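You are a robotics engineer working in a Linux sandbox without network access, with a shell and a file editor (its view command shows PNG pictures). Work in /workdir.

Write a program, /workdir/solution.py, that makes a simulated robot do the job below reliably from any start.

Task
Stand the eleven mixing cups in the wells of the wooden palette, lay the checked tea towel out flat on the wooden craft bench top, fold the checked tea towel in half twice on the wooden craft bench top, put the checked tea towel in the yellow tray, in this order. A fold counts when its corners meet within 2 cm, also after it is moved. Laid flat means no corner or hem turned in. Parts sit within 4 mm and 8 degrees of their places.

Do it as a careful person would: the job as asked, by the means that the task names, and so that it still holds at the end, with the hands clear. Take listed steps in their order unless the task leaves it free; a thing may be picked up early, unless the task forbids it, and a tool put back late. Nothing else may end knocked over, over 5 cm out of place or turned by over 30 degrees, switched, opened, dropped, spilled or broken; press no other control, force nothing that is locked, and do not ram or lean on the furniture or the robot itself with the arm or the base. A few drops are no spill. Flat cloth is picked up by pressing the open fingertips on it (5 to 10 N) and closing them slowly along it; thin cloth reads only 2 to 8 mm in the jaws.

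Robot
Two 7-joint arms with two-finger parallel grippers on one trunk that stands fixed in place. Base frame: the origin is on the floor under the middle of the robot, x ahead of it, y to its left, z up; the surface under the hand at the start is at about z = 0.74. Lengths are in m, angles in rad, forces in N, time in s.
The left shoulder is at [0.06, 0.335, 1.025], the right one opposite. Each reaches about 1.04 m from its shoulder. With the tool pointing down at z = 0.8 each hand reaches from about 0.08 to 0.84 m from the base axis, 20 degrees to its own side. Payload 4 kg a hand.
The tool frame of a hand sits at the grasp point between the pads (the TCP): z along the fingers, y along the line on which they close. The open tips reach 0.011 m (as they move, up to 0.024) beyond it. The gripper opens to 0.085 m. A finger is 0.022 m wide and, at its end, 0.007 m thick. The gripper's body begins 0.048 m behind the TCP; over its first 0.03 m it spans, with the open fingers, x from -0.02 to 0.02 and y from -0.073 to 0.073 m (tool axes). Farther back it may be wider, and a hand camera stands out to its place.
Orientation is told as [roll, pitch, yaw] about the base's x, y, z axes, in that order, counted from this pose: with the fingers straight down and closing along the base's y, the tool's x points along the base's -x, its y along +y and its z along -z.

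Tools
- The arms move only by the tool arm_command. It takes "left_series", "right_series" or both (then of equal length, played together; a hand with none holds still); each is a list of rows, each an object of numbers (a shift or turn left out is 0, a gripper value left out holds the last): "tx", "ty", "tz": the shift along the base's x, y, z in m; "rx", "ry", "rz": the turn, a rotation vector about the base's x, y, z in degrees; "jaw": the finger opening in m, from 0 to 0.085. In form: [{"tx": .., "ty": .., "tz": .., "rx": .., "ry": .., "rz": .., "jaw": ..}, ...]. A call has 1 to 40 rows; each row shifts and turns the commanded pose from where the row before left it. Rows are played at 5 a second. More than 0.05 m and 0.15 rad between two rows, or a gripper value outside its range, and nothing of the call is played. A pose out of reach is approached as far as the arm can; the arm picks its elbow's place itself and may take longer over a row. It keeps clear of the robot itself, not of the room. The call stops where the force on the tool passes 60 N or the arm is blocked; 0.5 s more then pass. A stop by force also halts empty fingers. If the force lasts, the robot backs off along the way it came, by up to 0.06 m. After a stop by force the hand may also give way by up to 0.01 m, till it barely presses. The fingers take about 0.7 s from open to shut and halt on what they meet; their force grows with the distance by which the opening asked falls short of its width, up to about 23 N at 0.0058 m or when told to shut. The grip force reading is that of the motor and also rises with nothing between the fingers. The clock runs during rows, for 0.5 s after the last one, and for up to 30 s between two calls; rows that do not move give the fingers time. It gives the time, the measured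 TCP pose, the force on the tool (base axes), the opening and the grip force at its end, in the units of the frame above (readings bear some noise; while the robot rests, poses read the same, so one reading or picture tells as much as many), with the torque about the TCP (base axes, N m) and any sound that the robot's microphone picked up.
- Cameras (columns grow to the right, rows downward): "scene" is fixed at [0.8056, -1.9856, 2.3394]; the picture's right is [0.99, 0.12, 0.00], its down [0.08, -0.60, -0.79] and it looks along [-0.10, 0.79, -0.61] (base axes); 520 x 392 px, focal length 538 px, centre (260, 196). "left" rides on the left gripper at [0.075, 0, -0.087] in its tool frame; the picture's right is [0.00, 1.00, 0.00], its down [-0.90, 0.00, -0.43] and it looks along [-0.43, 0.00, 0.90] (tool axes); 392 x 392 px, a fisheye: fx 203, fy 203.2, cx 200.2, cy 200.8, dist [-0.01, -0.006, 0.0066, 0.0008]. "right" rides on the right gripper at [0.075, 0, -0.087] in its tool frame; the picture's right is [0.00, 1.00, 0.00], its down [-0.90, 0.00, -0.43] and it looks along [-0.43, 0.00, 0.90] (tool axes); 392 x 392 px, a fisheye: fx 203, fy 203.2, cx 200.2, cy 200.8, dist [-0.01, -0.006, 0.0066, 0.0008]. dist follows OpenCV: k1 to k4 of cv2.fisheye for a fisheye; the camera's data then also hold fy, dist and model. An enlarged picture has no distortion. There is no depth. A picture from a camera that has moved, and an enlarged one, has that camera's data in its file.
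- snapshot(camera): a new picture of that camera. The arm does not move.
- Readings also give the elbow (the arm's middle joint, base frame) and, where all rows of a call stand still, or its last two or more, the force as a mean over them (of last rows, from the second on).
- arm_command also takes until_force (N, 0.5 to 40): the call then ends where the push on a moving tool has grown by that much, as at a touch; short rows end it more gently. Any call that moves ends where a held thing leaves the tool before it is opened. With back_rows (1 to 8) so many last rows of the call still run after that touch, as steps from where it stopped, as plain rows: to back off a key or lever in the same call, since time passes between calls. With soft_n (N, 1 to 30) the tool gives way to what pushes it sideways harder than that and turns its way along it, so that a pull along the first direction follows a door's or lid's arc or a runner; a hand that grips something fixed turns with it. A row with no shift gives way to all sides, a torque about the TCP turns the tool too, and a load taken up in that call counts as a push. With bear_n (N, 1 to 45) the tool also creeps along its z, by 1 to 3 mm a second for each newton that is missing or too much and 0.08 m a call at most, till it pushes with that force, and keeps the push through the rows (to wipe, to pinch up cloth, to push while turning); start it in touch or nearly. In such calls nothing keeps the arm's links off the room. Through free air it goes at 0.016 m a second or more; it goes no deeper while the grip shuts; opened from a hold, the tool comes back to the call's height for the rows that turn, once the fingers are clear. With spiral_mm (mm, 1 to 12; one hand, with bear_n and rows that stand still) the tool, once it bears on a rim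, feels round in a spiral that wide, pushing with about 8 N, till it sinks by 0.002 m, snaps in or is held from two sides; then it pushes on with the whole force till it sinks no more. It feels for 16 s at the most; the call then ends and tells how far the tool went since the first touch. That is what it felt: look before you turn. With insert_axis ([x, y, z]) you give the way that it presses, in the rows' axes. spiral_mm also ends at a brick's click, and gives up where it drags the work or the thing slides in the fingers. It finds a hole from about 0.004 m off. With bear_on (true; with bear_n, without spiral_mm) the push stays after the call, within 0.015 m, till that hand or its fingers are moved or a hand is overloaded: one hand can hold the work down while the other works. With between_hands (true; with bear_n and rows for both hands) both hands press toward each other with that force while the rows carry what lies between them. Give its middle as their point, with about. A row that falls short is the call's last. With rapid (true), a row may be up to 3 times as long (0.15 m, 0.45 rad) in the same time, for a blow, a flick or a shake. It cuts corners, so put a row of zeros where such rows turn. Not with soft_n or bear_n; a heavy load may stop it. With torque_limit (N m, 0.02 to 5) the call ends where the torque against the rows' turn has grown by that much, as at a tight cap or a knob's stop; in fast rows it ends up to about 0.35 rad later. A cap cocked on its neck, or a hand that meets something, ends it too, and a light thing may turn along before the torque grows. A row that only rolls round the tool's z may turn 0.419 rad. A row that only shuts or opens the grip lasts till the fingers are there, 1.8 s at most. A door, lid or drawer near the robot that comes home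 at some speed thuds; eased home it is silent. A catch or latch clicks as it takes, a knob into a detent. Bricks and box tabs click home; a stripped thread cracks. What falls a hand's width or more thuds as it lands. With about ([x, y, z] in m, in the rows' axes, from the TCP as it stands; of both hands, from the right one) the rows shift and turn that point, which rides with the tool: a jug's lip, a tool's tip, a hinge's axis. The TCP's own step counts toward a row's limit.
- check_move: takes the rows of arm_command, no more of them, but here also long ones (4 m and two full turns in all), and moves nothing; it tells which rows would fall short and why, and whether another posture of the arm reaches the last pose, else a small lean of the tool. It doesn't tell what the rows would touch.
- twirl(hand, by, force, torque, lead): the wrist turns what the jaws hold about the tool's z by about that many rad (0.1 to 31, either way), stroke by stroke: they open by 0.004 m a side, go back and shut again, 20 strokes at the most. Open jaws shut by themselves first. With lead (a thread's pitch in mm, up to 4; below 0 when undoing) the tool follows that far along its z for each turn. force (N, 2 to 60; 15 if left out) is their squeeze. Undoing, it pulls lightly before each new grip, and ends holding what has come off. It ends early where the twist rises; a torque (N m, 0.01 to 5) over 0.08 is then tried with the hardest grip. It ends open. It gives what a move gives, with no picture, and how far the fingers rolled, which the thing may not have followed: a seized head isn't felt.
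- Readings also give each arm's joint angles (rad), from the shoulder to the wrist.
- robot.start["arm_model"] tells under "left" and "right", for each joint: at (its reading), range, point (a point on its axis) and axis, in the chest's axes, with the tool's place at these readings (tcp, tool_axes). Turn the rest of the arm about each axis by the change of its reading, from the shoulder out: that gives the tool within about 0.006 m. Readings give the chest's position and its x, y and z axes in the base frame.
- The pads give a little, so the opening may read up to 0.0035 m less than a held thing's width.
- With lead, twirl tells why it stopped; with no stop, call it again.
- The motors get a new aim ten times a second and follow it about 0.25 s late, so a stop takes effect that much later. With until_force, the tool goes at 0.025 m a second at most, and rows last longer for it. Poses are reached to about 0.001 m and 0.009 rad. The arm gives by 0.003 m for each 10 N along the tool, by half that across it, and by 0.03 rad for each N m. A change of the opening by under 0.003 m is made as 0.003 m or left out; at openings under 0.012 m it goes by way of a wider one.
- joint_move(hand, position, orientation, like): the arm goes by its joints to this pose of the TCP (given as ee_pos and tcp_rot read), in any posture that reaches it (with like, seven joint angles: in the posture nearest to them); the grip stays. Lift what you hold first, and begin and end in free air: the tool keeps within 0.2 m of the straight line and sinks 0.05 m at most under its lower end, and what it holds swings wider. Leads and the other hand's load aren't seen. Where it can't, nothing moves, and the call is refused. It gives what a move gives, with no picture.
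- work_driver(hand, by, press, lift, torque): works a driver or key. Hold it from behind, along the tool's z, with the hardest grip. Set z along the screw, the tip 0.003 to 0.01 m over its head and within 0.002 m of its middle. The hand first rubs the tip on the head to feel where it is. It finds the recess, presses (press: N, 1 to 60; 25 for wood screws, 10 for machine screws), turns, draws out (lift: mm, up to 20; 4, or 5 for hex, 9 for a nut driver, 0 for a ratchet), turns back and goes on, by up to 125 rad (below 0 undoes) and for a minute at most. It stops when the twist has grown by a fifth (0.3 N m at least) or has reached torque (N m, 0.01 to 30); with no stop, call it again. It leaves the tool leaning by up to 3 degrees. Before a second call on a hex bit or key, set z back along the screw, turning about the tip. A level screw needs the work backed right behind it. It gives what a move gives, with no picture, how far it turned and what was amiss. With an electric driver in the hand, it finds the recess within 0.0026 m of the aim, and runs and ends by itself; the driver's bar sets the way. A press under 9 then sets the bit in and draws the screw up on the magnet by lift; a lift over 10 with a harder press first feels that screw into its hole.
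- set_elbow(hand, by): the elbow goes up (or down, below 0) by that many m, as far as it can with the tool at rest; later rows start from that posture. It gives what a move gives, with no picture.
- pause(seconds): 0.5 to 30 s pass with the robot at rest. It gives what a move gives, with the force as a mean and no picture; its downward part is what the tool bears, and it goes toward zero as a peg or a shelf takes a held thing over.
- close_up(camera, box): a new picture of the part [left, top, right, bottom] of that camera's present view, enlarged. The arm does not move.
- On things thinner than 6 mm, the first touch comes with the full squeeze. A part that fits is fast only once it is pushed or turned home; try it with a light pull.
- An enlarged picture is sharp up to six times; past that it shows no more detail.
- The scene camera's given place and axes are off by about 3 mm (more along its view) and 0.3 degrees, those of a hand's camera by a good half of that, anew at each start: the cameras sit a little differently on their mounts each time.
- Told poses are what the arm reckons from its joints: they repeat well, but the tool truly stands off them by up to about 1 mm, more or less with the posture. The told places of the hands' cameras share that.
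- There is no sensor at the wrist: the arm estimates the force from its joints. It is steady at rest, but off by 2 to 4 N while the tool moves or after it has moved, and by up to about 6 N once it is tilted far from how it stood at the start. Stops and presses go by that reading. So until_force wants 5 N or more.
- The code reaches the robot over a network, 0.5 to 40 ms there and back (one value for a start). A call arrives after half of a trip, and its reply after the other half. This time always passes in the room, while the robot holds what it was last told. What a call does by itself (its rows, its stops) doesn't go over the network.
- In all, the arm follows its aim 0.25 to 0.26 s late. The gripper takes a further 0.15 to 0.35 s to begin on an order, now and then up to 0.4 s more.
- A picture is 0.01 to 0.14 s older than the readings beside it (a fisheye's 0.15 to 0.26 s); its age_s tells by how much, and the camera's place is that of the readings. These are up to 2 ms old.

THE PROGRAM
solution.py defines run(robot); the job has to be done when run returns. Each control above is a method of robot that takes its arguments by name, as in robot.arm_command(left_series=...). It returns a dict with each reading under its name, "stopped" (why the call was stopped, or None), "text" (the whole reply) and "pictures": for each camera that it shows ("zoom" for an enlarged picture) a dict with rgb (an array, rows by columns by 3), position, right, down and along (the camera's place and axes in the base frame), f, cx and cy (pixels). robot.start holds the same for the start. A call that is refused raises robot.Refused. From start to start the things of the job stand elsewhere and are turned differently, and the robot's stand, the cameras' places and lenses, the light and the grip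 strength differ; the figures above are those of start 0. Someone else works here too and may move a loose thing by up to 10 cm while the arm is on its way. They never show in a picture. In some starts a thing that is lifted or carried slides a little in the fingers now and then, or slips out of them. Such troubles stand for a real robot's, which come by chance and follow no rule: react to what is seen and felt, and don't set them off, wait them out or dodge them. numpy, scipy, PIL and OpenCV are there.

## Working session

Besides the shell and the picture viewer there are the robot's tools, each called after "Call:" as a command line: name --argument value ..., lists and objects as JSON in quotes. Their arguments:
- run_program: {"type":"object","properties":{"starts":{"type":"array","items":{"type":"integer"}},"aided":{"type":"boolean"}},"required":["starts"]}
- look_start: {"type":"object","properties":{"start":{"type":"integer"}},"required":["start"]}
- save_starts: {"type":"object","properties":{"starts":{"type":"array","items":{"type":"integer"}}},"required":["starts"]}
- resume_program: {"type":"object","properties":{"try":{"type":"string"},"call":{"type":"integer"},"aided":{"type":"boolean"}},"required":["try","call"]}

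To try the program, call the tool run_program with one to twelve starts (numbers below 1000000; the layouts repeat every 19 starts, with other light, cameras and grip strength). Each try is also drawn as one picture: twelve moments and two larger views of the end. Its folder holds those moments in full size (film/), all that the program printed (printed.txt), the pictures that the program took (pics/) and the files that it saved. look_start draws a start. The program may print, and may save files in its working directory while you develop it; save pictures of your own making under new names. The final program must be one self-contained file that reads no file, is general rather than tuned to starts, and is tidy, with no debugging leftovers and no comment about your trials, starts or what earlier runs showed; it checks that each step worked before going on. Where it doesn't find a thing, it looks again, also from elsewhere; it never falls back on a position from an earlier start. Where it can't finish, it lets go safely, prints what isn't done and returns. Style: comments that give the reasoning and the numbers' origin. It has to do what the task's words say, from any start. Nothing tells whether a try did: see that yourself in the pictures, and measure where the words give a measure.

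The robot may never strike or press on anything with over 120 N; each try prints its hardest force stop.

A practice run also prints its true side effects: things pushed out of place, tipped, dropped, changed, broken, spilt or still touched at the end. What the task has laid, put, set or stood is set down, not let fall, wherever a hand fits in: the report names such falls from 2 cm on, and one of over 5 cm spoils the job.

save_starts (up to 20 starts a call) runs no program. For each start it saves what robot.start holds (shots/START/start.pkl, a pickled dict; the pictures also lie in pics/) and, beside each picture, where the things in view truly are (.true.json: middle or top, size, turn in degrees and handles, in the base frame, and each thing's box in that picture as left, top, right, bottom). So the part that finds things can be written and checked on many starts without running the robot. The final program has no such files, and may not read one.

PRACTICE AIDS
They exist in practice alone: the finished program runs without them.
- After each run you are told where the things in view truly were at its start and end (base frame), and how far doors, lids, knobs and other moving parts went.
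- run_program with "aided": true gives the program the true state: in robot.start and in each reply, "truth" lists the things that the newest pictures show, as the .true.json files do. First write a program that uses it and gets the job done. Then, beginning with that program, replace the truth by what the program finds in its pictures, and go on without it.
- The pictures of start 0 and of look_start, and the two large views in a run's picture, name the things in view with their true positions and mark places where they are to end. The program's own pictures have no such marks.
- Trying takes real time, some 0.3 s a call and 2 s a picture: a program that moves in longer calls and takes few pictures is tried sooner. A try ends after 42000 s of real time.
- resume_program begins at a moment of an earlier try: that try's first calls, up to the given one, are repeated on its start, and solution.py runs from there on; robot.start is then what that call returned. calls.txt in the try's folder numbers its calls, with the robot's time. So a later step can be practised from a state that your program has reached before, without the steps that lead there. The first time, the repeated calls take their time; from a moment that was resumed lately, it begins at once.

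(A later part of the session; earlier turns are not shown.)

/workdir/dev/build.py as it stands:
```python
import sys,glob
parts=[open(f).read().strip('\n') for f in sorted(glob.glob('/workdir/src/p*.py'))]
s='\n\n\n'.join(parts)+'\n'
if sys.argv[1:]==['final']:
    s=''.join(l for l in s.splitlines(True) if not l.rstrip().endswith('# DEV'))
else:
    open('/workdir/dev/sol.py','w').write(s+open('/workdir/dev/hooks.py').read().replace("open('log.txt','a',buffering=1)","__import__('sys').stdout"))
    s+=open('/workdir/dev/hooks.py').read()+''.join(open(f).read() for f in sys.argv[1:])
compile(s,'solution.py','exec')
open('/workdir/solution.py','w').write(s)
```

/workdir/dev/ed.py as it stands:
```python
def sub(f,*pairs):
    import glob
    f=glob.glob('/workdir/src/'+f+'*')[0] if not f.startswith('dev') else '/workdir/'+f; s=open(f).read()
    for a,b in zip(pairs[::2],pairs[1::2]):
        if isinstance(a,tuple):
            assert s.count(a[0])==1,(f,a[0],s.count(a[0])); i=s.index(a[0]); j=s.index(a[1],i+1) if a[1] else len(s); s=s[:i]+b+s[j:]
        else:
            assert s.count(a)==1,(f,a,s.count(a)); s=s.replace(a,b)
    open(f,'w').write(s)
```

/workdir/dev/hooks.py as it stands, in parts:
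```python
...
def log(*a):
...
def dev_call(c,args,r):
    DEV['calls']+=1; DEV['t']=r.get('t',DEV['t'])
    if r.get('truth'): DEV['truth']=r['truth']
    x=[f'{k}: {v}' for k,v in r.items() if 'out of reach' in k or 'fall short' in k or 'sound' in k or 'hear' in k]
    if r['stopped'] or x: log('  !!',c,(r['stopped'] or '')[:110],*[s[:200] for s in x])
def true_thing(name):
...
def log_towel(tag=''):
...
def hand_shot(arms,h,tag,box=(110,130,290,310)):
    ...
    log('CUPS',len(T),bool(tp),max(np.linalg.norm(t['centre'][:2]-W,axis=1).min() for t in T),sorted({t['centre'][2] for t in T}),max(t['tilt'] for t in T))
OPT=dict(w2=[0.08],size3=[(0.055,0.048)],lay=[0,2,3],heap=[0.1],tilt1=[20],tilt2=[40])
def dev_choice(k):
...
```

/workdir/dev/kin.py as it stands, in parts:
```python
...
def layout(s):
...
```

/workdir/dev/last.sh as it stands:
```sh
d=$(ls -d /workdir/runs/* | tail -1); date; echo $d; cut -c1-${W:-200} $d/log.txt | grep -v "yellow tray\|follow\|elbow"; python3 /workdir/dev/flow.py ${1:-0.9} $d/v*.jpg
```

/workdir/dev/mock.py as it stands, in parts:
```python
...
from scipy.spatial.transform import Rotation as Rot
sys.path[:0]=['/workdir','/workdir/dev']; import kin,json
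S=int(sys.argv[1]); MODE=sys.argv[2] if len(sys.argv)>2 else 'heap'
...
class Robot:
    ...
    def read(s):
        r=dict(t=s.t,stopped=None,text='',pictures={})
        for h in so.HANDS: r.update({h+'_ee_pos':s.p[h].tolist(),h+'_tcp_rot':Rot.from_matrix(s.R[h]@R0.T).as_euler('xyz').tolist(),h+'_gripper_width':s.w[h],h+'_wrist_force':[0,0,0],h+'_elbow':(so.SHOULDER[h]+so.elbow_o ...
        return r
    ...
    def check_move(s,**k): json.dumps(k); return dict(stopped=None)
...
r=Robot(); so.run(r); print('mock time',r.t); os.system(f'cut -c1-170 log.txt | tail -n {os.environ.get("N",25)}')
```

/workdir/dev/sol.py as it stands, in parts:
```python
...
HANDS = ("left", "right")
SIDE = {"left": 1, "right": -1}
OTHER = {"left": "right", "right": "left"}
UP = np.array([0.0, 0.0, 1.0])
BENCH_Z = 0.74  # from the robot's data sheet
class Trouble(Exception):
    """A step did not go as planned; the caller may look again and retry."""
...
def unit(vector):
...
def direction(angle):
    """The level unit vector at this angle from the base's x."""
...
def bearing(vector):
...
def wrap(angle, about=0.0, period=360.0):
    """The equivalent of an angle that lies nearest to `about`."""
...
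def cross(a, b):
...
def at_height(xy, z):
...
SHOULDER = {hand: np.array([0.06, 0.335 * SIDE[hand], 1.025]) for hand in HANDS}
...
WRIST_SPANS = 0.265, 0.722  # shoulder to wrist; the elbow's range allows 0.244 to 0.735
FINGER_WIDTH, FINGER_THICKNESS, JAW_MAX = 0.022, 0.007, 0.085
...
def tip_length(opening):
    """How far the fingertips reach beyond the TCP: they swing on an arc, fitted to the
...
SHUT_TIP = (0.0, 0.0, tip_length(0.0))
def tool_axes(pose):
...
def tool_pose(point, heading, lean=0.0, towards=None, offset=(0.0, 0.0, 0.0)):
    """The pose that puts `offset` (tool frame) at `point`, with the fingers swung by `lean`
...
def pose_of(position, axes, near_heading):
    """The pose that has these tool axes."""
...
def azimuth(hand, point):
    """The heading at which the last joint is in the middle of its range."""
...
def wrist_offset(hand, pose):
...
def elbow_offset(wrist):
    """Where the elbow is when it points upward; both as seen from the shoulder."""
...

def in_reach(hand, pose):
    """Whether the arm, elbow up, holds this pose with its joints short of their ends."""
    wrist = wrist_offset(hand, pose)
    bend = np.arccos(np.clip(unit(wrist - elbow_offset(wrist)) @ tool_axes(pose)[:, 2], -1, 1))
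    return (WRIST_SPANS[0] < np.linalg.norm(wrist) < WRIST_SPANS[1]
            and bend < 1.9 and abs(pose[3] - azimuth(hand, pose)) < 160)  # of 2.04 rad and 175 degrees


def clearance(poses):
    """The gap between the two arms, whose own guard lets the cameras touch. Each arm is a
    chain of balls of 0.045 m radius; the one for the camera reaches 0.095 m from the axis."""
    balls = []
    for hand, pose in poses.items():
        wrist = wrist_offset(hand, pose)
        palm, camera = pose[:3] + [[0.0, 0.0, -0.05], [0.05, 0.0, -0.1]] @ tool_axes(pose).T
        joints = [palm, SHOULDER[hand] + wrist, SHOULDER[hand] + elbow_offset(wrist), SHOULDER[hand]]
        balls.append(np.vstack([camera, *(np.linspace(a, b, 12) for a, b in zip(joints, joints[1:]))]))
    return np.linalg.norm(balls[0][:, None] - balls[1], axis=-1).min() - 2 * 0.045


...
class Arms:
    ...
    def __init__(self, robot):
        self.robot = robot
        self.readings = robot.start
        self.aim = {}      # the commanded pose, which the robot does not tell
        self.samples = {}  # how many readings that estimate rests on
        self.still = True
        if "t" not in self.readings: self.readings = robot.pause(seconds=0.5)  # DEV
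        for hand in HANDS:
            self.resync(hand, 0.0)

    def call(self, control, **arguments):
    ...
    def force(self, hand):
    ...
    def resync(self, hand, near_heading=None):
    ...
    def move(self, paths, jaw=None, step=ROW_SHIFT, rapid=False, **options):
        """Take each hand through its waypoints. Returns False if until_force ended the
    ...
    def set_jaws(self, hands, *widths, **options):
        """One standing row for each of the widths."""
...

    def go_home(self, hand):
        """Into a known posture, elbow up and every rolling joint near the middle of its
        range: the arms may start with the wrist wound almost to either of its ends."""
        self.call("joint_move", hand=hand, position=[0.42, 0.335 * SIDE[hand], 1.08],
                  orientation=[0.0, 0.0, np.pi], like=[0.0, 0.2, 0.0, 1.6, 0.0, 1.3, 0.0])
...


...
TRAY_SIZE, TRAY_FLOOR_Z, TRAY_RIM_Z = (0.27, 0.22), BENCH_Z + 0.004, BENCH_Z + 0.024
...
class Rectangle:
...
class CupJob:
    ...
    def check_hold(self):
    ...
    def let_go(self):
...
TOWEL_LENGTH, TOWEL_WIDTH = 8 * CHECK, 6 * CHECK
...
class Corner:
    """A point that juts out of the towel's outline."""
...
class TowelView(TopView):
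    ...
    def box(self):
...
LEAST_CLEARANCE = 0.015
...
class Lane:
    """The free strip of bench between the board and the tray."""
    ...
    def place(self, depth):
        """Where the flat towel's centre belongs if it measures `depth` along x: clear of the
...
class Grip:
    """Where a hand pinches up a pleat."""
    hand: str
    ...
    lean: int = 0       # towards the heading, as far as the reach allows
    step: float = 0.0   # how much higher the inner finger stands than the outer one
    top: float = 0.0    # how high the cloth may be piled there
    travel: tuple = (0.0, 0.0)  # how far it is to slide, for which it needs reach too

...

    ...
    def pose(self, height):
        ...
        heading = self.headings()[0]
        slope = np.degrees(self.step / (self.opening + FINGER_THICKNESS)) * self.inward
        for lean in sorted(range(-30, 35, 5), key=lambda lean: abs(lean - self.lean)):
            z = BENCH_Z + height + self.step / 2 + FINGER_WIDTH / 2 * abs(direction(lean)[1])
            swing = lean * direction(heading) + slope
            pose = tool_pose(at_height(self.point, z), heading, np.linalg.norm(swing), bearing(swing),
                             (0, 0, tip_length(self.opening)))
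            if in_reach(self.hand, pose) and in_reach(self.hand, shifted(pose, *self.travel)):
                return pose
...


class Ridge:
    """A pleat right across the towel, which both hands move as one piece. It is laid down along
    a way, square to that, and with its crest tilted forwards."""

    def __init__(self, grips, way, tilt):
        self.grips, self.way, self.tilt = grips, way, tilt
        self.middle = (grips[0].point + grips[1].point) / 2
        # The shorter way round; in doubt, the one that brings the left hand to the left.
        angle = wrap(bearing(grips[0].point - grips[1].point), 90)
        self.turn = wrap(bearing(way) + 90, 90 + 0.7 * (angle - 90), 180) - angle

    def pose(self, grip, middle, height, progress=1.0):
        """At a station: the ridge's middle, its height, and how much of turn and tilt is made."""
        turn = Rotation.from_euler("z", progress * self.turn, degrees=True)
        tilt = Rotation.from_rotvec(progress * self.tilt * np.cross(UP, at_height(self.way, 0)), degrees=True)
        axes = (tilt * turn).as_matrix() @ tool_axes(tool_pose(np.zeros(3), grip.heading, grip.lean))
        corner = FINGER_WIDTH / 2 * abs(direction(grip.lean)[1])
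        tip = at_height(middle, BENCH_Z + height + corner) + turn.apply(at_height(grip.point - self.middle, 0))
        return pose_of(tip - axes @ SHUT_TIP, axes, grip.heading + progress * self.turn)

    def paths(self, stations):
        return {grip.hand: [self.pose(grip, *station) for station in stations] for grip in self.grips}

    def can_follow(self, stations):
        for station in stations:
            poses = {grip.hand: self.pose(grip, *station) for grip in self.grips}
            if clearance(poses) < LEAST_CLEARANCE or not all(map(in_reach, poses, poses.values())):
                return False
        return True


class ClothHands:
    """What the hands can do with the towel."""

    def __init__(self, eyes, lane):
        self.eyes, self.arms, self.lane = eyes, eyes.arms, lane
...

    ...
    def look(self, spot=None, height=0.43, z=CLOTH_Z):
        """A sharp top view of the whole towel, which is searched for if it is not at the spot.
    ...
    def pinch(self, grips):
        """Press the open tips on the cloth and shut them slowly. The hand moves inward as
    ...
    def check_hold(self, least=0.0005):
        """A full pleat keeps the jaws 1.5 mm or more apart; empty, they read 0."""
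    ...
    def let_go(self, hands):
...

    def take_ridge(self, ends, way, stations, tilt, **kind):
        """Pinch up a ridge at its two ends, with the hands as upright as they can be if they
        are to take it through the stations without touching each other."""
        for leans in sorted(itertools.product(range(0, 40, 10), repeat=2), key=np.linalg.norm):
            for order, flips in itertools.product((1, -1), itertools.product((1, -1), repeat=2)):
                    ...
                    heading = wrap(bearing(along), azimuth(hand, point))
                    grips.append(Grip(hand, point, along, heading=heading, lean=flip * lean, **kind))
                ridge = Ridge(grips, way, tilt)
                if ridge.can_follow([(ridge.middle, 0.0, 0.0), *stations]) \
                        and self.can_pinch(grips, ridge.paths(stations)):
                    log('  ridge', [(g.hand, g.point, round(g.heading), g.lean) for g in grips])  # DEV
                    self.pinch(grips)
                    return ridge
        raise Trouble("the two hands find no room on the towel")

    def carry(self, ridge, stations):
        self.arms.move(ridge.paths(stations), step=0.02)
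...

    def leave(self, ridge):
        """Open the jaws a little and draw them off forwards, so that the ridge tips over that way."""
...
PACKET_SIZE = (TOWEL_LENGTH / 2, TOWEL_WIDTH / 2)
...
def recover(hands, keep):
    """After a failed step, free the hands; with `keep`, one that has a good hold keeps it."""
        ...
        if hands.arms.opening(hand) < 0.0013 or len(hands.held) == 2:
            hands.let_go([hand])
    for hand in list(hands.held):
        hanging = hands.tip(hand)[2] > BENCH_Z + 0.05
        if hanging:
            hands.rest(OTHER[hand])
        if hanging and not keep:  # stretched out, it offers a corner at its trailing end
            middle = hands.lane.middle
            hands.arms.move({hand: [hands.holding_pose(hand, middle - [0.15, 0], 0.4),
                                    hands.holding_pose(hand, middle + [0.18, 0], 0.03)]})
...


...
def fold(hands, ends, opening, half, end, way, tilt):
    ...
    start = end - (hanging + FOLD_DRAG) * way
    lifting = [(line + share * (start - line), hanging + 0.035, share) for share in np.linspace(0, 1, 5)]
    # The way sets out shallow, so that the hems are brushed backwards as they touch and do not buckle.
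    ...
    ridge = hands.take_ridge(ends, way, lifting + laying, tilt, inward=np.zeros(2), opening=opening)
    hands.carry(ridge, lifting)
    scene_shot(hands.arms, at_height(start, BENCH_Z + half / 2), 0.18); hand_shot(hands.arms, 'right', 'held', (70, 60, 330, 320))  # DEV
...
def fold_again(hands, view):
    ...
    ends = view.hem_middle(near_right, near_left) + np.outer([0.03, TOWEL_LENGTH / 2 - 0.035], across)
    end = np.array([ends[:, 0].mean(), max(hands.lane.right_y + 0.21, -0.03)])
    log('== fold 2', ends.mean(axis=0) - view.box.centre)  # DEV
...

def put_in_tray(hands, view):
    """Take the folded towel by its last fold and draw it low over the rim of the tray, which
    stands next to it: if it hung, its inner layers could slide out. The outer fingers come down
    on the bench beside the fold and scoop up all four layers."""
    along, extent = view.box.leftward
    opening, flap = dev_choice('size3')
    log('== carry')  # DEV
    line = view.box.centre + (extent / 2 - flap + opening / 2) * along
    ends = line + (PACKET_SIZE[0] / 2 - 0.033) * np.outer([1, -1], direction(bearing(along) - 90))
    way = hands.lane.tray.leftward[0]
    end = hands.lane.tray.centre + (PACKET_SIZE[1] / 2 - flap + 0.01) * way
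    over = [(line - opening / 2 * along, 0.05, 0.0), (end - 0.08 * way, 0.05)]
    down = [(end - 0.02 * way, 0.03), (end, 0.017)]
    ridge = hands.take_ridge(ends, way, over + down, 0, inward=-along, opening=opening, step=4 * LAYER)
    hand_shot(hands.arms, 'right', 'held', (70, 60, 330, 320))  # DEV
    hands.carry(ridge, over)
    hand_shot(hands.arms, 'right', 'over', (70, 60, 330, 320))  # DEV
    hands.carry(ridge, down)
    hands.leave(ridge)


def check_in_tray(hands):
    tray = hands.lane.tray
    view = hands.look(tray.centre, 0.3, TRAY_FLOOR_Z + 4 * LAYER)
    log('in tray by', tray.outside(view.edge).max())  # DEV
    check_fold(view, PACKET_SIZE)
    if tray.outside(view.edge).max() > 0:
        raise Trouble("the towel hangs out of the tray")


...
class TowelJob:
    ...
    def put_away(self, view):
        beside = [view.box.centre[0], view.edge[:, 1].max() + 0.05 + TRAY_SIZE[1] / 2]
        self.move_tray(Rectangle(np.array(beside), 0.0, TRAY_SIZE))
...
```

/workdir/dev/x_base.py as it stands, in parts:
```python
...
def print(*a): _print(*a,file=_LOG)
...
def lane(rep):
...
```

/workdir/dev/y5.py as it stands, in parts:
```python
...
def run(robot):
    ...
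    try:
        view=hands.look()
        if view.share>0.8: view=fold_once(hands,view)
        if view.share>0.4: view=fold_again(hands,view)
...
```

View /workdir/view/m.jpg

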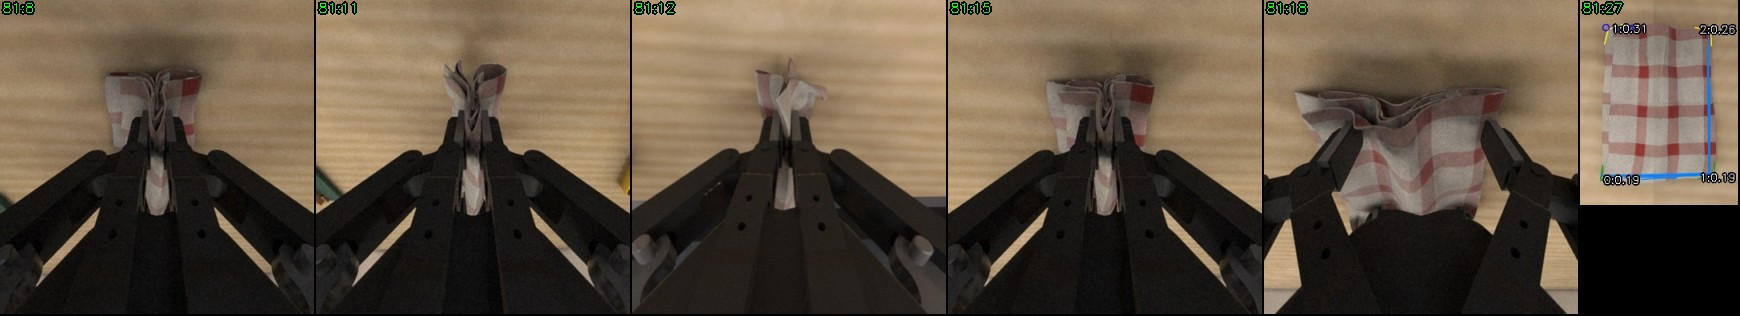

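```bash
cd /workdir; cat > /tmp/e.py <<'E'
import sys; sys.path.insert(0,'/workdir/dev')
from ed import sub
sub('p7',
('    step: float = 0.0','    top: float'),'',
('        slope = np.degrees(self.step','            if in_reach(self.hand, pose) and'),'''        for lean in sorted(range(-30, 35, 5), key=lambda lean: abs(lean - self.lean)):
            z = BENCH_Z + height + FINGER_WIDTH / 2 * abs(direction(lean)[1])
            pose = tool_pose(at_height(self.point, z), heading, lean, offset=(0, 0, tip_length(self.opening)))
''',
('class Ridge:','    def paths(self'),'''class Ridge:
    """A pleat right across the towel, which both hands move as one piece and lay along a way."""

    def __init__(self, grips, way):
        self.grips, self.way = grips, way
        self.middle = (grips[0].point + grips[1].point) / 2
        # It turns square to the way; in doubt so that the left hand comes to the left.
        angle = wrap(bearing(grips[0].point - grips[1].point), 90)
        self.turn = wrap(bearing(way) + 90, 90 + 0.7 * (angle - 90), 180) - angle

    def pose(self, grip, middle, height, tilt=0.0, turned=1.0):
        """At a station: the middle between the fingertips, their height, how far the crest is
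        tilted forwards, and how much of the turn is made."""
        turn = Rotation.from_euler("z", turned * self.turn, degrees=True)
        roll = Rotation.from_rotvec(tilt * np.cross(UP, at_height(self.way, 0)), degrees=True)
        axes = (roll * turn).as_matrix() @ tool_axes(tool_pose(np.zeros(3), grip.heading, grip.lean))
        corner = FINGER_WIDTH / 2 * abs(axes[2, 0])
        tip = at_height(middle, BENCH_Z + height + corner) + turn.apply(at_height(grip.point - self.middle, 0))
        return pose_of(tip - axes @ SHUT_TIP, axes, grip.heading + turned * self.turn)

''',
('    def take_ridge','        for leans'),'''    def plan_ridge(self, ends, opening, way, stations):
        """How to hold a ridge at its two ends: with the hands as upright as they can be if they
        are to take it through the stations without touching each other."""
''',
'Grip(hand, point, along, heading=heading, lean=flip * lean, **kind)','Grip(hand, point, along, np.zeros(2), opening, heading=heading, lean=flip * lean)',
'Ridge(grips, way, tilt)','Ridge(grips, way)',
'(ridge.middle, 0.0, 0.0)','(ridge.middle, 0, 0, 0)',
'''                    self.pinch(grips)
                    return ridge''','''                    return ridge''',
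'''    def carry(self, ridge''','''    def clamp(self, ridge, stations):
        """Take a fold by its faces. The stations lead from above it down to the bench in front
        of it, on till it lies between the fingers, and on while they shut."""
        arms, opening = self.arms, ridge.grips[0].opening
        arms.move(ridge.paths(stations[:1]), jaw=opening, rapid=True)
        arms.move(ridge.paths(stations[1:-2]), step=0.008)
        hand_shot(arms, 'left', 'in', (110, 150, 290, 330)); log_towel('in')  # DEV
        for station, width in zip(stations[-2:], (0.6 * opening, 0.2 * opening)):
            arms.move(ridge.paths([station]), jaw=width)
        arms.set_jaws(HANDS, 0, 0)
        self.held = {grip.hand: grip for grip in ridge.grips}
        hand_shot(arms, 'left', 'shut', (110, 150, 290, 330)); log('clamped', [(arms.opening(h), arms.force(h)) for h in HANDS]); log_towel('shut')  # DEV
        self.check_hold(0.0013)

    def carry(self, ridge''')
sub('p8',
('    lifting = [(line','    hands.carry(ridge, lifting)'),'''    lifting = [(line + share * (start - line), hanging + 0.035, share * tilt, share)
               for share in np.linspace(0, 1, 5)]
    # The way sets out shallow, so that the hems are brushed backwards as they touch and do not buckle.
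    laying = [(point, height, tilt) for point, height in (
        (start + 0.02 * way, hanging + 0.006), (start + 0.08 * way, hanging - 0.025),
        (end - 0.05 * way, 0.03), (end - 0.03 * way, 0.018), (end, 0.018))]
    ridge = hands.plan_ridge(ends, opening, way, lifting + laying)
    hands.pinch(ridge.grips)
''',
'max(hands.lane.right_y + 0.21, -0.03)','max(hands.lane.right_y + 0.21, -0.08)',
('def put_in_tray','def check_in_tray'),'''def put_in_tray(hands, view):
    """Take the folded towel by its last fold and draw it low over the rim of the tray, which
    stands next to it: if it hung, its inner layers could slide out. That fold is a loop 2 cm
    high, and tilted fingers get under it and over it, where a pinch would shift the layers."""
    way, extent = view.box.leftward
    edge, tilt, opening = view.box.centre + extent / 2 * way, dev_choice('tilt3'), 0.03
    log('== carry')  # DEV
    cosine, sine = direction(tilt)

    def wedge(depth, width, height=0.0):
        """The station with the upper fingertips this far in from the edge, the lower ones on the bench."""
        return edge - (depth - width / 2 * cosine) * way, height + (FINGER_THICKNESS + width / 2) * sine, tilt

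    depth = dev_choice('depth3')
    taking = [wedge(0.012, opening, 0.06), wedge(0.012, opening),
              *(wedge(depth, share * opening) for share in (1.0, 0.65, 0.3))]
    end = hands.lane.tray.centre + (PACKET_SIZE[1] / 2 - 0.02) * way
    # Upright hands slacken the upper layers, which then ride on the lowest one.
    drawing = [(taking[-1][0], 0.016, 0), (edge, 0.05, 0), (end - 0.08 * way, 0.05, -5),
               (end - 0.02 * way, 0.03, -15), (end, 0.019, -15)]
    ends = edge + (PACKET_SIZE[0] / 2 - 0.033) * np.outer([1, -1], direction(bearing(way) - 90))
    ridge = hands.plan_ridge(ends, opening, way, taking + drawing)
    hands.clamp(ridge, taking)
    hands.carry(ridge, drawing[:3]); hand_shot(hands.arms, 'left', 'over', (70, 100, 330, 360)); drawing = drawing[3:]  # DEV
    hands.carry(ridge, drawing)
    hands.leave(ridge)


''')
sub('p9','.max() + 0.05 + TRAY','.max() + 0.09 + TRAY')
sub('dev/hooks.py','size3=[(0.055,0.048)]','tilt3=[35],depth3=[0.04]',
"    if r['stopped'] or x: log","    if r.get('left_elbow',[0,0])[1]>max(DEV.get('el',0)+0.02,0.40): DEV['el']=r['left_elbow'][1]; log('  ELBOW y',DEV['el'])\n    if r['stopped'] or x and c!='set_elbow': log")
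E
python3 /tmp/e.py && python3 dev/build.py dev/y5.py && N=60 python3 dev/mock.py 81 flat | grep -v TRUE | grep -A12 "== carry"; python3 - <<'E'
import sys; sys.path.insert(0,'/workdir/dev'); import kin
print([(s,round(kin.layout(s)['cup board']['centre'][0]-0.21,2),round(kin.layout(s)['cup board']['centre'][1]+0.135,2)) for s in range(19)])
E
```

```text
[73 89s 26r] == carry
[74 89s 26r]   ridge [('left', array([0.5098, 0.0045]), 2, 0), ('right', array([0.3807, 0.0002]), 182, -10)]
[81 98s 27r] clamped [(0.003, array([0, 0, 0])), (0.003, array([0, 0, 0]))]
[82 101s 27r]   tips [array([0.5125, 0.1792, 0.79  ]), array([0.3833, 0.1749, 0.7919])] [0.003, 0.003]
[84 103s 28r]   tips [array([0.5098, 0.2591, 0.759 ]), array([0.3807, 0.2548, 0.7608])] [0.003, 0.003]
[93 110s 32r] look [([0.542, 0.274], 0, 0.07), ([0.354, 0.274], 1, 0.09), ([0.542, 0.134], 1, 0.09), ([0.354, 0.134], 2, 0.11)] hems [3.0, 4.0, 3.0, 4.0, 3.0, 4.0, 4.0, 3
[93 110s 32r] in tray by -0.041
[93 110s 32r] RESULT [146. 195. 244.] share 0.227 body [-7. -8.] box [-8. -9.]
[97 114s 33r] yellow tray Rectangle(centre=array([0.4478, 0.2038]), angle=0.0, size=(0.27149993896484376, 0.22199996948242187))
[100 116s 34r] follow tray [ 0.001   0.     -0.0484]
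[109 123s 35r] yellow tray Rectangle(centre=array([0.5019, 0.2236]), angle=13.069315910339355, size=(0.27159048461914065, 0.22165057373046876))
[116 127s 39r] look [([0.577, 0.313], 0, 0.07), ([0.395, 0.271], 1, 0.09), ([0.609, 0.176], 1, 0.09), ([0.426, 0.134], 2, 0.11)] hems [4.0, 3.0, 3.0, 4.0, 4.0, 3.0, 4.0, 
[116 127s 39r] in tray by -0.0401
[(0, 0.35, -0.2), (1, 0.35, -0.29), (2, 0.3, -0.34), (3, 0.35, -0.29), (4, 0.35, -0.24), (5, 0.3, -0.29), (6, 0.35, -0.2), (7, 0.3, -0.29), (8, 0.35, -0.34), (9, 0.25, -0.29), (10, 0.35, -0.34), (11, 0.3, -0.34), (12, 0.3, -0.24), (13, 0.2, -0.29), (14, 0.25, -0.29), (15, 0.35, -0.34), (16, 0.2, -0.29), (17, 0.25, -0.24), (18, 0.25, -0.24)]
```

Call:
resume_program --try "019_start81" --call 163 --aided true

```text
start 81: the program ran to its end; ended at 289 s after 54 calls; force stops 0; side effects: towel tray was pushed out of place; picture: runs/023_start81/film.png
truly, at the start (base frame, m): mixing cup middle [0.368, -0.331, 0.764], turned -90.0 degrees; mixing cup middle [0.368, -0.397, 0.764], turned -90.0 degrees; mixing cup middle [0.336, -0.478, 0.764], turned -91.0 degrees; mixing cup middle [0.368, -0.529, 0.764], turned -90.0 degrees; mixing cup middle [0.422, -0.309, 0.764], turned -26.0 degrees; mixing cup middle [0.428, -0.379, 0.764], turned -16.0 degrees; mixing cup middle [0.416, -0.549, 0.764], turned 102.0 degrees; mixing cup middle [0.48, -0.331, 0.764], turned -90.0 degrees; mixing cup middle [0.48, -0.397, 0.764], turned -90.0 degrees; mixing cup middle [0.417, -0.488, 0.764], turned 96.0 degrees; mixing cup middle [0.48, -0.529, 0.764], turned -90.0 degrees; checked tea towel middle [0.54, -0.084, 0.758], its own corners [[0.523, -0.113, 0.741], [0.479, 0.004, 0.741], [0.54, 0.028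, 0.741], [0.642, -0.193, 0.741]], 28% lying open; wooden craft bench top top [0.695, -0.105, 0.74], turned -90.0 degrees; towel tray top [0.502, 0.22, 0.744], turned -77.0 degrees; yellow tray middle [0.502, 0.22, 0.752], turned -77.0 degrees; cup board middle [0.51, -0.43, 0.748], turned -90.0 degrees
truly, at the end (base frame, m): mixing cup middle [0.368, -0.331, 0.764], turned -90.0 degrees; mixing cup middle [0.368, -0.397, 0.764], turned -90.0 degrees; mixing cup middle [0.336, -0.478, 0.764], turned -91.0 degrees; mixing cup middle [0.368, -0.529, 0.764], turned -90.0 degrees; mixing cup middle [0.422, -0.309, 0.764], turned -26.0 degrees; mixing cup middle [0.428, -0.379, 0.764], turned -16.0 degrees; mixing cup middle [0.416, -0.549, 0.764], turned 102.0 degrees; mixing cup middle [0.48, -0.331, 0.764], turned -90.0 degrees; mixing cup middle [0.48, -0.397, 0.764], turned -90.0 degrees; mixing cup middle [0.417, -0.488, 0.764], turned 96.0 degrees; mixing cup middle [0.48, -0.529, 0.764], turned -90.0 degrees; checked tea towel middle [0.448, -0.074, 0.745], its own corners [[0.354, -0.137, 0.741], [0.356, -0.145, 0.741], [0.356, -0.146, 0.742], [0.354, -0.137, 0.749]], 26% lying open; wooden craft bench top top [0.695, -0.105, 0.74], turned -90.0 degrees; towel tray top [0.446, 0.204, 0.744], turned -90.0 degrees; yellow tray middle [0.446, 0.204, 0.752], turned -90.0 degrees; cup board middle [0.51, -0.43, 0.748], turned -90.0 degrees
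```

```bash
cd /workdir && sh dev/last.sh 0.8 | grep -v " look "
```

```text
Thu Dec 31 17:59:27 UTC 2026
/workdir/runs/023_start81
[9 259s 18r]   TRUE  [[0.354, -0.137, 0.741], [0.356, -0.145, 0.741], [0.356, -0.146, 0.742], [0.354, -0.137, 0.749]] 0.26 0.76
[34 287s 94r]   TRUE  [[0.354, -0.137, 0.741], [0.356, -0.145, 0.741], [0.356, -0.146, 0.742], [0.354, -0.137, 0.749]] 0.26 0.76
[34 287s 94r] == carry
[35 287s 99r]   !! check_move  left hand would fall short: row 3 (row 3: the arm would meet the other arm; short by 0.042 m and 0.157 rad; another posture of the arm reaches the last pose) right hand 
[36 287s 104r]   !! check_move  left hand would fall short: row 3, 4, 5, 10, 11 (row 3: the arm would meet the other arm; short by 0.053 m and 0.209 rad; another posture of the arm reaches the last po
[37 287s 107r]   !! check_move  left hand would fall short: row 3, 4, 5, 10 (row 3: the arm would meet the other arm; short by 0.042 m and 0.157 rad; another posture of the arm reaches the last pose) 
[38 287s 110r]   !! check_move  left hand would fall short: row 10 (row 10: joint 7 at its end (1 is at the shoulder); short by 0.002 m and 0.052 rad; another posture of the arm reaches the last pose)
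[39 287s 114r]   !! check_move  left hand would fall short: row 3 (row 3: the arm would meet the other arm; short by 0.023 m and 0.087 rad; another posture of the arm reaches the last pose) right hand
[40 287s 119r]   !! check_move  left hand would fall short: row 3, 4, 5 (row 3: the arm would meet the other arm; short by 0.041 m and 0.157 rad; another posture of the arm reaches the last pose) righ
[41 287s 123r]   !! check_move  left hand would fall short: row 3, 4, 5, 10, 11 (row 3: the arm would meet the other arm; short by 0.053 m and 0.227 rad; another posture of the arm reaches the last po
[42 287s 127r]   !! check_move  left hand would fall short: row 3, 4, 10, 11 (row 3: the arm would meet the other arm; short by 0.053 m and 0.227 rad; another posture of the arm reaches the last pose)
[43 287s 129r]   !! check_move  left hand would fall short: row 10 (row 10: joint 7 at its end (1 is at the shoulder); short by 0.002 m and 0.052 rad; another posture of the arm reaches the last pose)
[44 287s 131r]   !! check_move  left hand would fall short: row 10 (row 10: joint 7 at its end (1 is at the shoulder); short by 0.002 m and 0.052 rad; another posture of the arm reaches the last pose)
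[45 287s 136r]   !! check_move  left hand would fall short: row 3, 4, 5, 10, 11 (row 3: the arm would meet the other arm; short by 0.053 m and 0.227 rad; another posture of the arm reaches the last po
[46 287s 140r]   !! check_move  left hand would fall short: row 3, 4, 10, 11 (row 3: the arm would meet the other arm; short by 0.049 m and 0.209 rad; another posture of the arm reaches the last pose)
[47 287s 143r]   !! check_move  left hand would fall short: row 3, 4, 10, 11 (row 3: joint 6, 7 at its end (1 is at the shoulder); short by 0.011 m and 0.035 rad; another posture of the arm reaches th
[48 287s 147r]   !! check_move  left hand would fall short: row 3, 4, 5, 10, 11 (row 3: the arm would meet the other arm; short by 0.041 m and 0.175 rad; another posture of the arm reaches the last po
[49 287s 151r]   !! check_move  left hand would fall short: row 3, 4, 10, 11, 12 (row 3: the arm would meet the other arm; short by 0.027 m and 0.105 rad; another posture of the arm reaches the last p
[50 287s 155r]   !! check_move  left hand would fall short: row 3, 4, 10, 11 (row 3: the arm would meet the other arm; short by 0.018 m and 0.07 rad; another posture of the arm reaches the last pose) 
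[51 287s 158r]   !! check_move  left hand would fall short: row 3, 4, 10 (row 3: the arm would meet the other arm; short by 0.027 m and 0.105 rad; another posture of the arm reaches the last pose) rig
[52 287s 161r]   !! check_move  left hand would fall short: row 3, 4, 10, 11 (row 3: the arm would meet the other arm; short by 0.03 m and 0.122 rad; another posture of the arm reaches the last pose) 
[53 287s 165r]   !! check_move  left hand would fall short: row 3, 4, 6, 10, 11 (row 3: the arm would meet the other arm; short by 0.031 m and 0.122 rad; another posture of the arm reaches the last po
[54 287s 170r]   !! check_move  left hand would fall short: row 3, 4, 10, 11 (row 3: the arm would meet the other arm; short by 0.032 m and 0.14 rad; another posture of the arm reaches the last pose) 
[54 287s 170r] TROUBLE the two hands find no room on the towel
(205, 338, 3)
```

View /workdir/view/m.jpg

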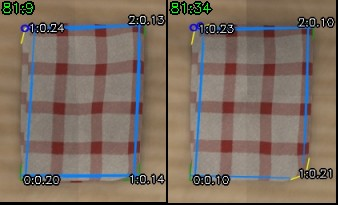

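```bash
cd /workdir && cat > dev/e3.py <<'E'
def experiment(hands,arms):
    def st(tag): log(tag,*[(np.round(arms.readings[h+'_elbow']-(SHOULDER[h]+elbow_offset(wrist_offset(h,arms.pose(h)))),2),np.round(arms.readings[h+'_joint angles'],1)) for h in HANDS])
    def chk(paths):
        rows,_=arms.rows(paths,0.3,45.); r=arms.robot.check_move(**{h+'_series':rows[h] for h in paths})
        return ' '.join(k[0]+':'+str(v).split(';')[0][:60] for k,v in r.items() if 'fall short' in k) or 'ok'
    st('first')
    arms.move({h:tool_pose([0.45,0.2*SIDE[h],0.95],0) for h in HANDS},rapid=True)
    for h in HANDS: arms.call('set_elbow',hand=h,by=0.1)
    st('staged')
    for near in HANDS[::-1]:
      for hd,ln,lf in((180,-10,0),(180,-20,0),(180,-30,0),(0,20,0),(0,30,0),(0,30,-10)):
        G={near:Grip(near,np.array([0.385,0]),direction(0),np.zeros(2),0.03,heading=-hd*SIDE[near],lean=ln),OTHER[near]:Grip(OTHER[near],np.array([0.514,0]),direction(0),np.zeros(2),0.03,heading=0,lean=lf)}
        R=Ridge([G[h] for h in HANDS],direction(90)); out=[]
        for y,t in((0,0),(0,35),(0.26,0),(0.26,-15)):
            P=R.paths([((0.45,0),0.1,0),((0.45,y),0.08,t)]); out.append(f"{clearance({h:p[-1] for h,p in P.items()}):.3f} {chk(P)[:56]}")
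        log(near,hd,ln,lf,' | '.join(out))
E
python3 dev/build.py dev/y6.py dev/e3.py
```

```text
(no output)
```

Call:
resume_program --try "019_start81" --call 163

```text
start 81: the program ran to its end; ended at 262 s after 53 calls; force stops 0; side effects: towel tray was pushed out of place; picture: runs/024_start81/film.png
truly, at the start (base frame, m): mixing cup middle [0.368, -0.331, 0.764], turned -90.0 degrees; mixing cup middle [0.368, -0.397, 0.764], turned -90.0 degrees; mixing cup middle [0.336, -0.478, 0.764], turned -91.0 degrees; mixing cup middle [0.368, -0.529, 0.764], turned -90.0 degrees; mixing cup middle [0.422, -0.309, 0.764], turned -26.0 degrees; mixing cup middle [0.428, -0.379, 0.764], turned -16.0 degrees; mixing cup middle [0.416, -0.549, 0.764], turned 102.0 degrees; mixing cup middle [0.48, -0.331, 0.764], turned -90.0 degrees; mixing cup middle [0.48, -0.397, 0.764], turned -90.0 degrees; mixing cup middle [0.417, -0.488, 0.764], turned 96.0 degrees; mixing cup middle [0.48, -0.529, 0.764], turned -90.0 degrees; checked tea towel middle [0.54, -0.084, 0.758], its own corners [[0.523, -0.113, 0.741], [0.479, 0.004, 0.741], [0.54, 0.028, 0.741], [0.642, -0.193, 0.741]], 28% lying open; wooden craft bench top top [0.695, -0.105, 0.74], turned -90.0 degrees; towel tray top [0.502, 0.22, 0.744], turned -77.0 degrees; yellow tray middle [0.502, 0.22, 0.752], turned -77.0 degrees; cup board middle [0.51, -0.43, 0.748], turned -90.0 degrees
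truly, at the end (base frame, m): mixing cup middle [0.368, -0.331, 0.764], turned -90.0 degrees; mixing cup middle [0.368, -0.397, 0.764], turned -90.0 degrees; mixing cup middle [0.336, -0.478, 0.764], turned -91.0 degrees; mixing cup middle [0.368, -0.529, 0.764], turned -90.0 degrees; mixing cup middle [0.422, -0.309, 0.764], turned -26.0 degrees; mixing cup middle [0.428, -0.379, 0.764], turned -16.0 degrees; mixing cup middle [0.416, -0.549, 0.764], turned 102.0 degrees; mixing cup middle [0.48, -0.331, 0.764], turned -90.0 degrees; mixing cup middle [0.48, -0.397, 0.764], turned -90.0 degrees; mixing cup middle [0.417, -0.488, 0.764], turned 96.0 degrees; mixing cup middle [0.48, -0.529, 0.764], turned -90.0 degrees; checked tea towel middle [0.448, -0.074, 0.745], its own corners [[0.354, -0.137, 0.741], [0.356, -0.145, 0.741], [0.356, -0.146, 0.742], [0.354, -0.137, 0.749]], 26% lying open; wooden craft bench top top [0.695, -0.105, 0.74], turned -90.0 degrees; towel tray top [0.5, 0.355, 0.744], turned -77.0 degrees; yellow tray middle [0.5, 0.355, 0.752], turned -77.0 degrees; cup board middle [0.51, -0.43, 0.748], turned -90.0 degrees
```

```bash
cd /workdir && sed 's/the arm would meet the//g; s/at its end (1 is at the shoulder)//g' runs/024*/log.txt; grep "elbow" runs/023*/log.txt
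```

```text
[2 0s 3r] first (array([ 0.  , -0.03, -0.  ]), array([ 0.4,  0.2,  0.5,  1.8,  3.1, -1.2, -1.4])) (array([ 0.02, -0.04, -0.  ]), array([ 0.2,  0.4, -0.3,  1.7,  0.2,  1.1,  1. ]))
[5 261s 23r] staged (array([-0.02, -0.11, -0.02]), array([ 1. ,  0.4,  0.9,  1.8,  2.8, -1.1, -3.1])) (array([ 0., -0.,  0.]), array([ 0.3,  0.3,  0. ,  1.8, -0. ,  1. , -0.3]))
[5 261s 29r] right 180 -10 0 0.049 ok | 0.052 ok | 0.045 ok | 0.049 ok
[5 261s 36r] right 180 -20 0 0.064 ok | 0.064 ok | 0.037 ok | 0.064 ok
[5 261s 44r] right 180 -30 0 0.076 ok | 0.076 ok | 0.013 ok | 0.051 ok
[5 261s 49r] right 0 20 0 0.034 l:row 1 (row 1:  other arm r:row 1 | 0.035 l:row 1 (row 1:  other arm r:row 1 | 0.034 l:row 1 (row 1:  other arm r:row 1 | 0.035 l:row 1 (row 1:  other arm r:row 1
[5 261s 54r] right 0 30 0 0.058 l:row 1 (row 1:  other arm r:row 1 | 0.058 l:row 1 (row 1:  other arm r:row 1 | 0.013 l:row 1 (row 1:  other arm r:row 1 | 0.051 l:row 1 (row 1:  other arm r:row 1
[5 261s 58r] right 0 30 -10 0.079 ok | 0.072 ok | -0.002 ok | 0.040 ok
[5 261s 60r] left 180 -10 0 0.049 ok | 0.049 ok | 0.052 ok | 0.052 ok
[5 261s 62r] left 180 -20 0 0.064 ok | 0.064 ok | 0.064 ok | 0.064 ok
[5 261s 64r] left 180 -30 0 0.076 ok | 0.076 ok | 0.076 ok | 0.076 ok
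[5 261s 66r] left 0 20 0 0.034 ok | 0.035 ok | 0.034 ok | 0.035 ok
[5 261s 68r] left 0 30 0 0.058 l:row 1 (row 1:  robot's body | 0.058 l:row 1 (row 1:  robot's body | 0.058 l:row 1 (row 1:  robot's body | 0.058 l:row 1 (row 1:  robot's body
[5 261s 71r] left 0 30 -10 0.079 l:row 1 (row 1:  robot's body | 0.063 l:row 1 (row 1:  robot's body | 0.079 l:row 1 (row 1:  robot's body | 0.079 l:row 1 (row 1:  robot's body
[22 277s 61r]   elbow left [-0.0787 -0.1691 -0.0661]
[26 281s 68r]   elbow left [-0.0269 -0.1391 -0.0248]
```

```bash
cd /workdir; cat > /tmp/e.py <<'E'
import sys; sys.path.insert(0,'/workdir/dev')
from ed import sub
sub('p1',('def in_reach','def clearance'),'''def wrist_angles(hand, pose):
    """With the elbow up: how far the wrist is bent, and how far its last joint is turned."""
    wrist = wrist_offset(hand, pose)
    x, y, z = unit(wrist - elbow_offset(wrist)) @ tool_axes(pose)
    return bearing((z, np.hypot(x, y))), wrap(bearing((x, y)), pose[3] - azimuth(hand, pose))


def in_reach(hand, pose):
    """Whether elbow and wrist stay short of their ends; the wrist's is at 117 degrees."""
    span = np.linalg.norm(wrist_offset(hand, pose))
    return WRIST_SPANS[0] < span < WRIST_SPANS[1] and wrist_angles(hand, pose)[0] < 109


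''',
'''        self.resync(hand, 0.0)
''' if 0 else ('    def go_home','        """Into'),'''    def is_flipped(self, hand):
        """Whether the wrist has bent through straight, which turns its range round."""
        return np.cos(self.readings[f"{hand}_joint angles"][4]) < -0.5

    def go_home(self, hand):
''')
sub('p7',('    def can_follow','class ClothHands'),'''    def can_follow(self, stations):
        """The last joint ends at 175 degrees, and it must spin where the wrist is nearly straight."""
        for station in stations:
            poses = {grip.hand: self.pose(grip, *station) for grip in self.grips}
            bends, twists = np.transpose([wrist_angles(hand, pose) for hand, pose in poses.items()])
            if bends.min() < 10 or np.abs(twists).max() > 160 or clearance(poses) < LEAST_CLEARANCE \\
                    or not all(in_reach(hand, pose) for hand, pose in poses.items()):
                return False
        return True


''')
sub('p8','''            hands.let_go([hand])


def spread''','''            hands.let_go([hand])
    for hand in HANDS:
        if hands.arms.is_flipped(hand) and not hands.held:
            log('FLIPPED', hand)  # DEV
            hands.arms.go_home(hand)


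def spread''')
sub('dev/mock.py',"h+'_wrist_force':[0,0,0],","h+'_wrist_force':[0,0,0],h+'_joint angles':[0]*7,")
E
python3 /tmp/e.py && python3 dev/build.py dev/y5.py && cp solution.py dev/sol.py && cat > dev/t_ridge.py <<'E'
import sys,os; sys.path.insert(0,'/workdir/dev'); os.chdir('/tmp')
from sol import *; import sol
print(wrist_angles('right',tool_pose([0.45,-0.2,0.95],0)),wrist_angles('right',tool_pose([0.45,-0.2,0.95],90)))
class H(ClothHands):
    def __init__(s,lane): s.lane=lane
    def can_pinch(s,g,o=None): return True
    def plan_ridge(s,*a):
        R=ClothHands.plan_ridge(s,*a); P=R.paths([(R.middle,0,0,0)]+a[3]); A=np.array([[wrist_angles(h,p) for p in P[h]] for h in HANDS])
        raise Trouble(' '.join(f"{g.hand[0]}{g.point[0]:.2f}/{g.heading:.0f}/{g.lean}" for g in R.grips)+f" b{A[...,0].min():.0f} t{abs(A[...,1]).max():.0f}")
class V:
    def __init__(s,c,a,size):
        s.box=Rectangle(np.array(c),a,size); s.centre=s.box.centre
        s.outer_corners=[Corner(p,None,None,0) for p in sorted(s.box.corners,key=lambda p:bearing(p-s.box.centre))]
    def hem_middle(s,a,b): return (a.point+b.point)/2
L,W=TOWEL_LENGTH,TOWEL_WIDTH
for ex in(0.2,0.35):
  for ry in(-0.345,-0.29,-0.24,-0.195):
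    lane=Lane(ex,ry,None); h=H(lane); x=max(ex+0.02,0.35)+L/4+0.003; ye=max(ry+0.21,-0.08)+0.033; lane.tray=Rectangle(np.array([x,ye+0.2]),0,TRAY_SIZE); out=[]
    for f,v in((fold_once,V(lane.place(W),90,(L,W))),(fold_once,V(lane.place(L),0,(L,W))),(fold_again,V([x,max(ry+0.035+W/2,-0.04)],90,(W,L/2))),(put_in_tray,V([x,ye-W/4],0,(L/2,W/2)))):
        try: f(h,v)
        except Trouble as t: out.append(str(t))
    print(ex,ry,' | '.join(out))
E
time python3 dev/t_ridge.py
```

```text
(59.16653344869577, -19.09349200048561) (59.16653344869577, 70.90650799951439)
0.2 -0.345 l0.42/0/20 r0.64/180/0 b33 t159 | l0.56/-90/0 r0.56/90/0 b40 t77 | l0.51/0/0 r0.38/180/-10 b20 t125 | l0.52/0/0 r0.39/180/-10 b18 t119
0.2 -0.29 l0.42/0/10 r0.64/180/0 b33 t154 | l0.56/-90/0 r0.56/90/0 b42 t75 | l0.51/0/0 r0.38/180/-10 b20 t125 | l0.52/0/0 r0.39/180/-10 b18 t119
0.2 -0.24 l0.64/-180/0 r0.42/-0/0 b38 t150 | l0.56/-90/0 r0.56/90/0 b45 t75 | l0.51/0/0 r0.38/180/-10 b20 t125 | l0.52/0/0 r0.39/180/-10 b23 t116
0.2 -0.195 l0.64/-180/0 r0.42/-0/10 b31 t153 | l0.56/-90/0 r0.56/90/0 b43 t73 | l0.51/0/0 r0.38/180/-10 b23 t123 | l0.52/0/0 r0.39/180/-10 b28 t114
0.35 -0.345 l0.44/0/20 r0.65/180/0 b33 t159 | l0.57/-90/0 r0.57/90/0 b42 t77 | l0.53/0/0 r0.40/180/-10 b21 t127 | l0.54/0/0 r0.41/180/-10 b20 t122
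0.35 -0.29 l0.44/-0/10 r0.65/180/0 b34 t155 | l0.57/-90/0 r0.57/90/0 b44 t75 | l0.53/0/0 r0.40/180/-10 b21 t127 | l0.54/0/0 r0.41/180/-10 b20 t122
0.35 -0.24 the two hands find no room on the towel | l0.57/-90/0 r0.57/90/0 b47 t75 | l0.53/0/0 r0.40/180/-10 b21 t127 | l0.54/0/0 r0.41/180/-10 b24 t119
0.35 -0.195 l0.65/-180/0 r0.44/0/10 b32 t154 | l0.57/-90/0 r0.57/90/0 b45 t73 | l0.53/0/0 r0.40/180/-10 b24 t125 | l0.54/0/0 r0.41/180/-10 b29 t117
real	0m2.221s
user	0m2.146s
sys	0m0.087s
```

```bash
cd /workdir && python3 - <<'E'
import sys; sys.path.insert(0,'/workdir/dev')
from ed import sub
sub('p8','(line + share * (start - line), hanging','(line + (0.15 + 0.85 * share) * (start - line), hanging')
sub('p7','np.abs(twists).max() > 160','np.abs(twists).max() > 155')
sub('dev/y5.py',"        view=hands.look()\n","        recover(hands,False); view=hands.look()\n")
E
python3 dev/build.py dev/y5.py && cp solution.py dev/sol.py && python3 dev/t_ridge.py | cut -c1-60
```

```text
(59.16653344869577, -19.09349200048561) (59.16653344869577, 
0.2 -0.345 l0.42/0/10 r0.64/0/0 b39 t117 | l0.56/-90/0 r0.56
0.2 -0.29 l0.64/-180/0 r0.42/-0/0 b34 t146 | l0.56/-90/0 r0.
0.2 -0.24 l0.64/-180/0 r0.42/-0/0 b38 t150 | l0.56/-90/0 r0.
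0.2 -0.195 l0.64/-180/0 r0.42/-0/0 b42 t153 | l0.56/-90/0 r0
0.35 -0.345 l0.44/0/10 r0.65/0/0 b40 t116 | l0.57/-90/0 r0.5
0.35 -0.29 l0.44/-0/0 r0.65/0/-10 b45 t106 | l0.57/-90/0 r0.
0.35 -0.24 l0.65/-180/0 r0.44/-0/0 b39 t150 | l0.57/-90/0 r0
0.35 -0.195 l0.44/-0/0 r0.65/180/0 b36 t148 | l0.57/-90/0 r0
```

Call:
resume_program --try "019_start81" --call 163 --aided true

```text
start 81: the program ran to its end; ended at 355 s after 78 calls; force stops 0; side effects: none; picture: runs/025_start81/film.png
truly, at the start (base frame, m): mixing cup middle [0.368, -0.331, 0.764], turned -90.0 degrees; mixing cup middle [0.368, -0.397, 0.764], turned -90.0 degrees; mixing cup middle [0.336, -0.478, 0.764], turned -91.0 degrees; mixing cup middle [0.368, -0.529, 0.764], turned -90.0 degrees; mixing cup middle [0.422, -0.309, 0.764], turned -26.0 degrees; mixing cup middle [0.428, -0.379, 0.764], turned -16.0 degrees; mixing cup middle [0.416, -0.549, 0.764], turned 102.0 degrees; mixing cup middle [0.48, -0.331, 0.764], turned -90.0 degrees; mixing cup middle [0.48, -0.397, 0.764], turned -90.0 degrees; mixing cup middle [0.417, -0.488, 0.764], turned 96.0 degrees; mixing cup middle [0.48, -0.529, 0.764], turned -90.0 degrees; checked tea towel middle [0.54, -0.084, 0.758], its own corners [[0.523, -0.113, 0.741], [0.479, 0.004, 0.741], [0.54, 0.028, 0.741], [0.642, -0.193, 0.741]], 28% lying open; wooden craft bench top top [0.695, -0.105, 0.74], turned -90.0 degrees; towel tray top [0.502, 0.22, 0.744], turned -77.0 degrees; yellow tray middle [0.502, 0.22, 0.752], turned -77.0 degrees; cup board middle [0.51, -0.43, 0.748], turned -90.0 degrees
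truly, at the end (base frame, m): mixing cup middle [0.368, -0.331, 0.764], turned -90.0 degrees; mixing cup middle [0.368, -0.397, 0.764], turned -90.0 degrees; mixing cup middle [0.336, -0.478, 0.764], turned -91.0 degrees; mixing cup middle [0.368, -0.529, 0.764], turned -90.0 degrees; mixing cup middle [0.422, -0.309, 0.764], turned -26.0 degrees; mixing cup middle [0.428, -0.379, 0.764], turned -16.0 degrees; mixing cup middle [0.416, -0.549, 0.764], turned 102.0 degrees; mixing cup middle [0.48, -0.331, 0.764], turned -90.0 degrees; mixing cup middle [0.48, -0.397, 0.764], turned -90.0 degrees; mixing cup middle [0.417, -0.488, 0.764], turned 96.0 degrees; mixing cup middle [0.48, -0.529, 0.764], turned -90.0 degrees; checked tea towel middle [0.498, 0.237, 0.749], its own corners [[0.418, 0.151, 0.745], [0.42, 0.15, 0.746], [0.418, 0.151, 0.747], [0.414, 0.164, 0.752]], 26% lying open; wooden craft bench top top [0.695, -0.105, 0.74], turned -90.0 degrees; towel tray top [0.502, 0.225, 0.744], turned -77.0 degrees; yellow tray middle [0.502, 0.225, 0.752], turned -77.0 degrees; cup board middle [0.51, -0.43, 0.748], turned -90.0 degrees
```

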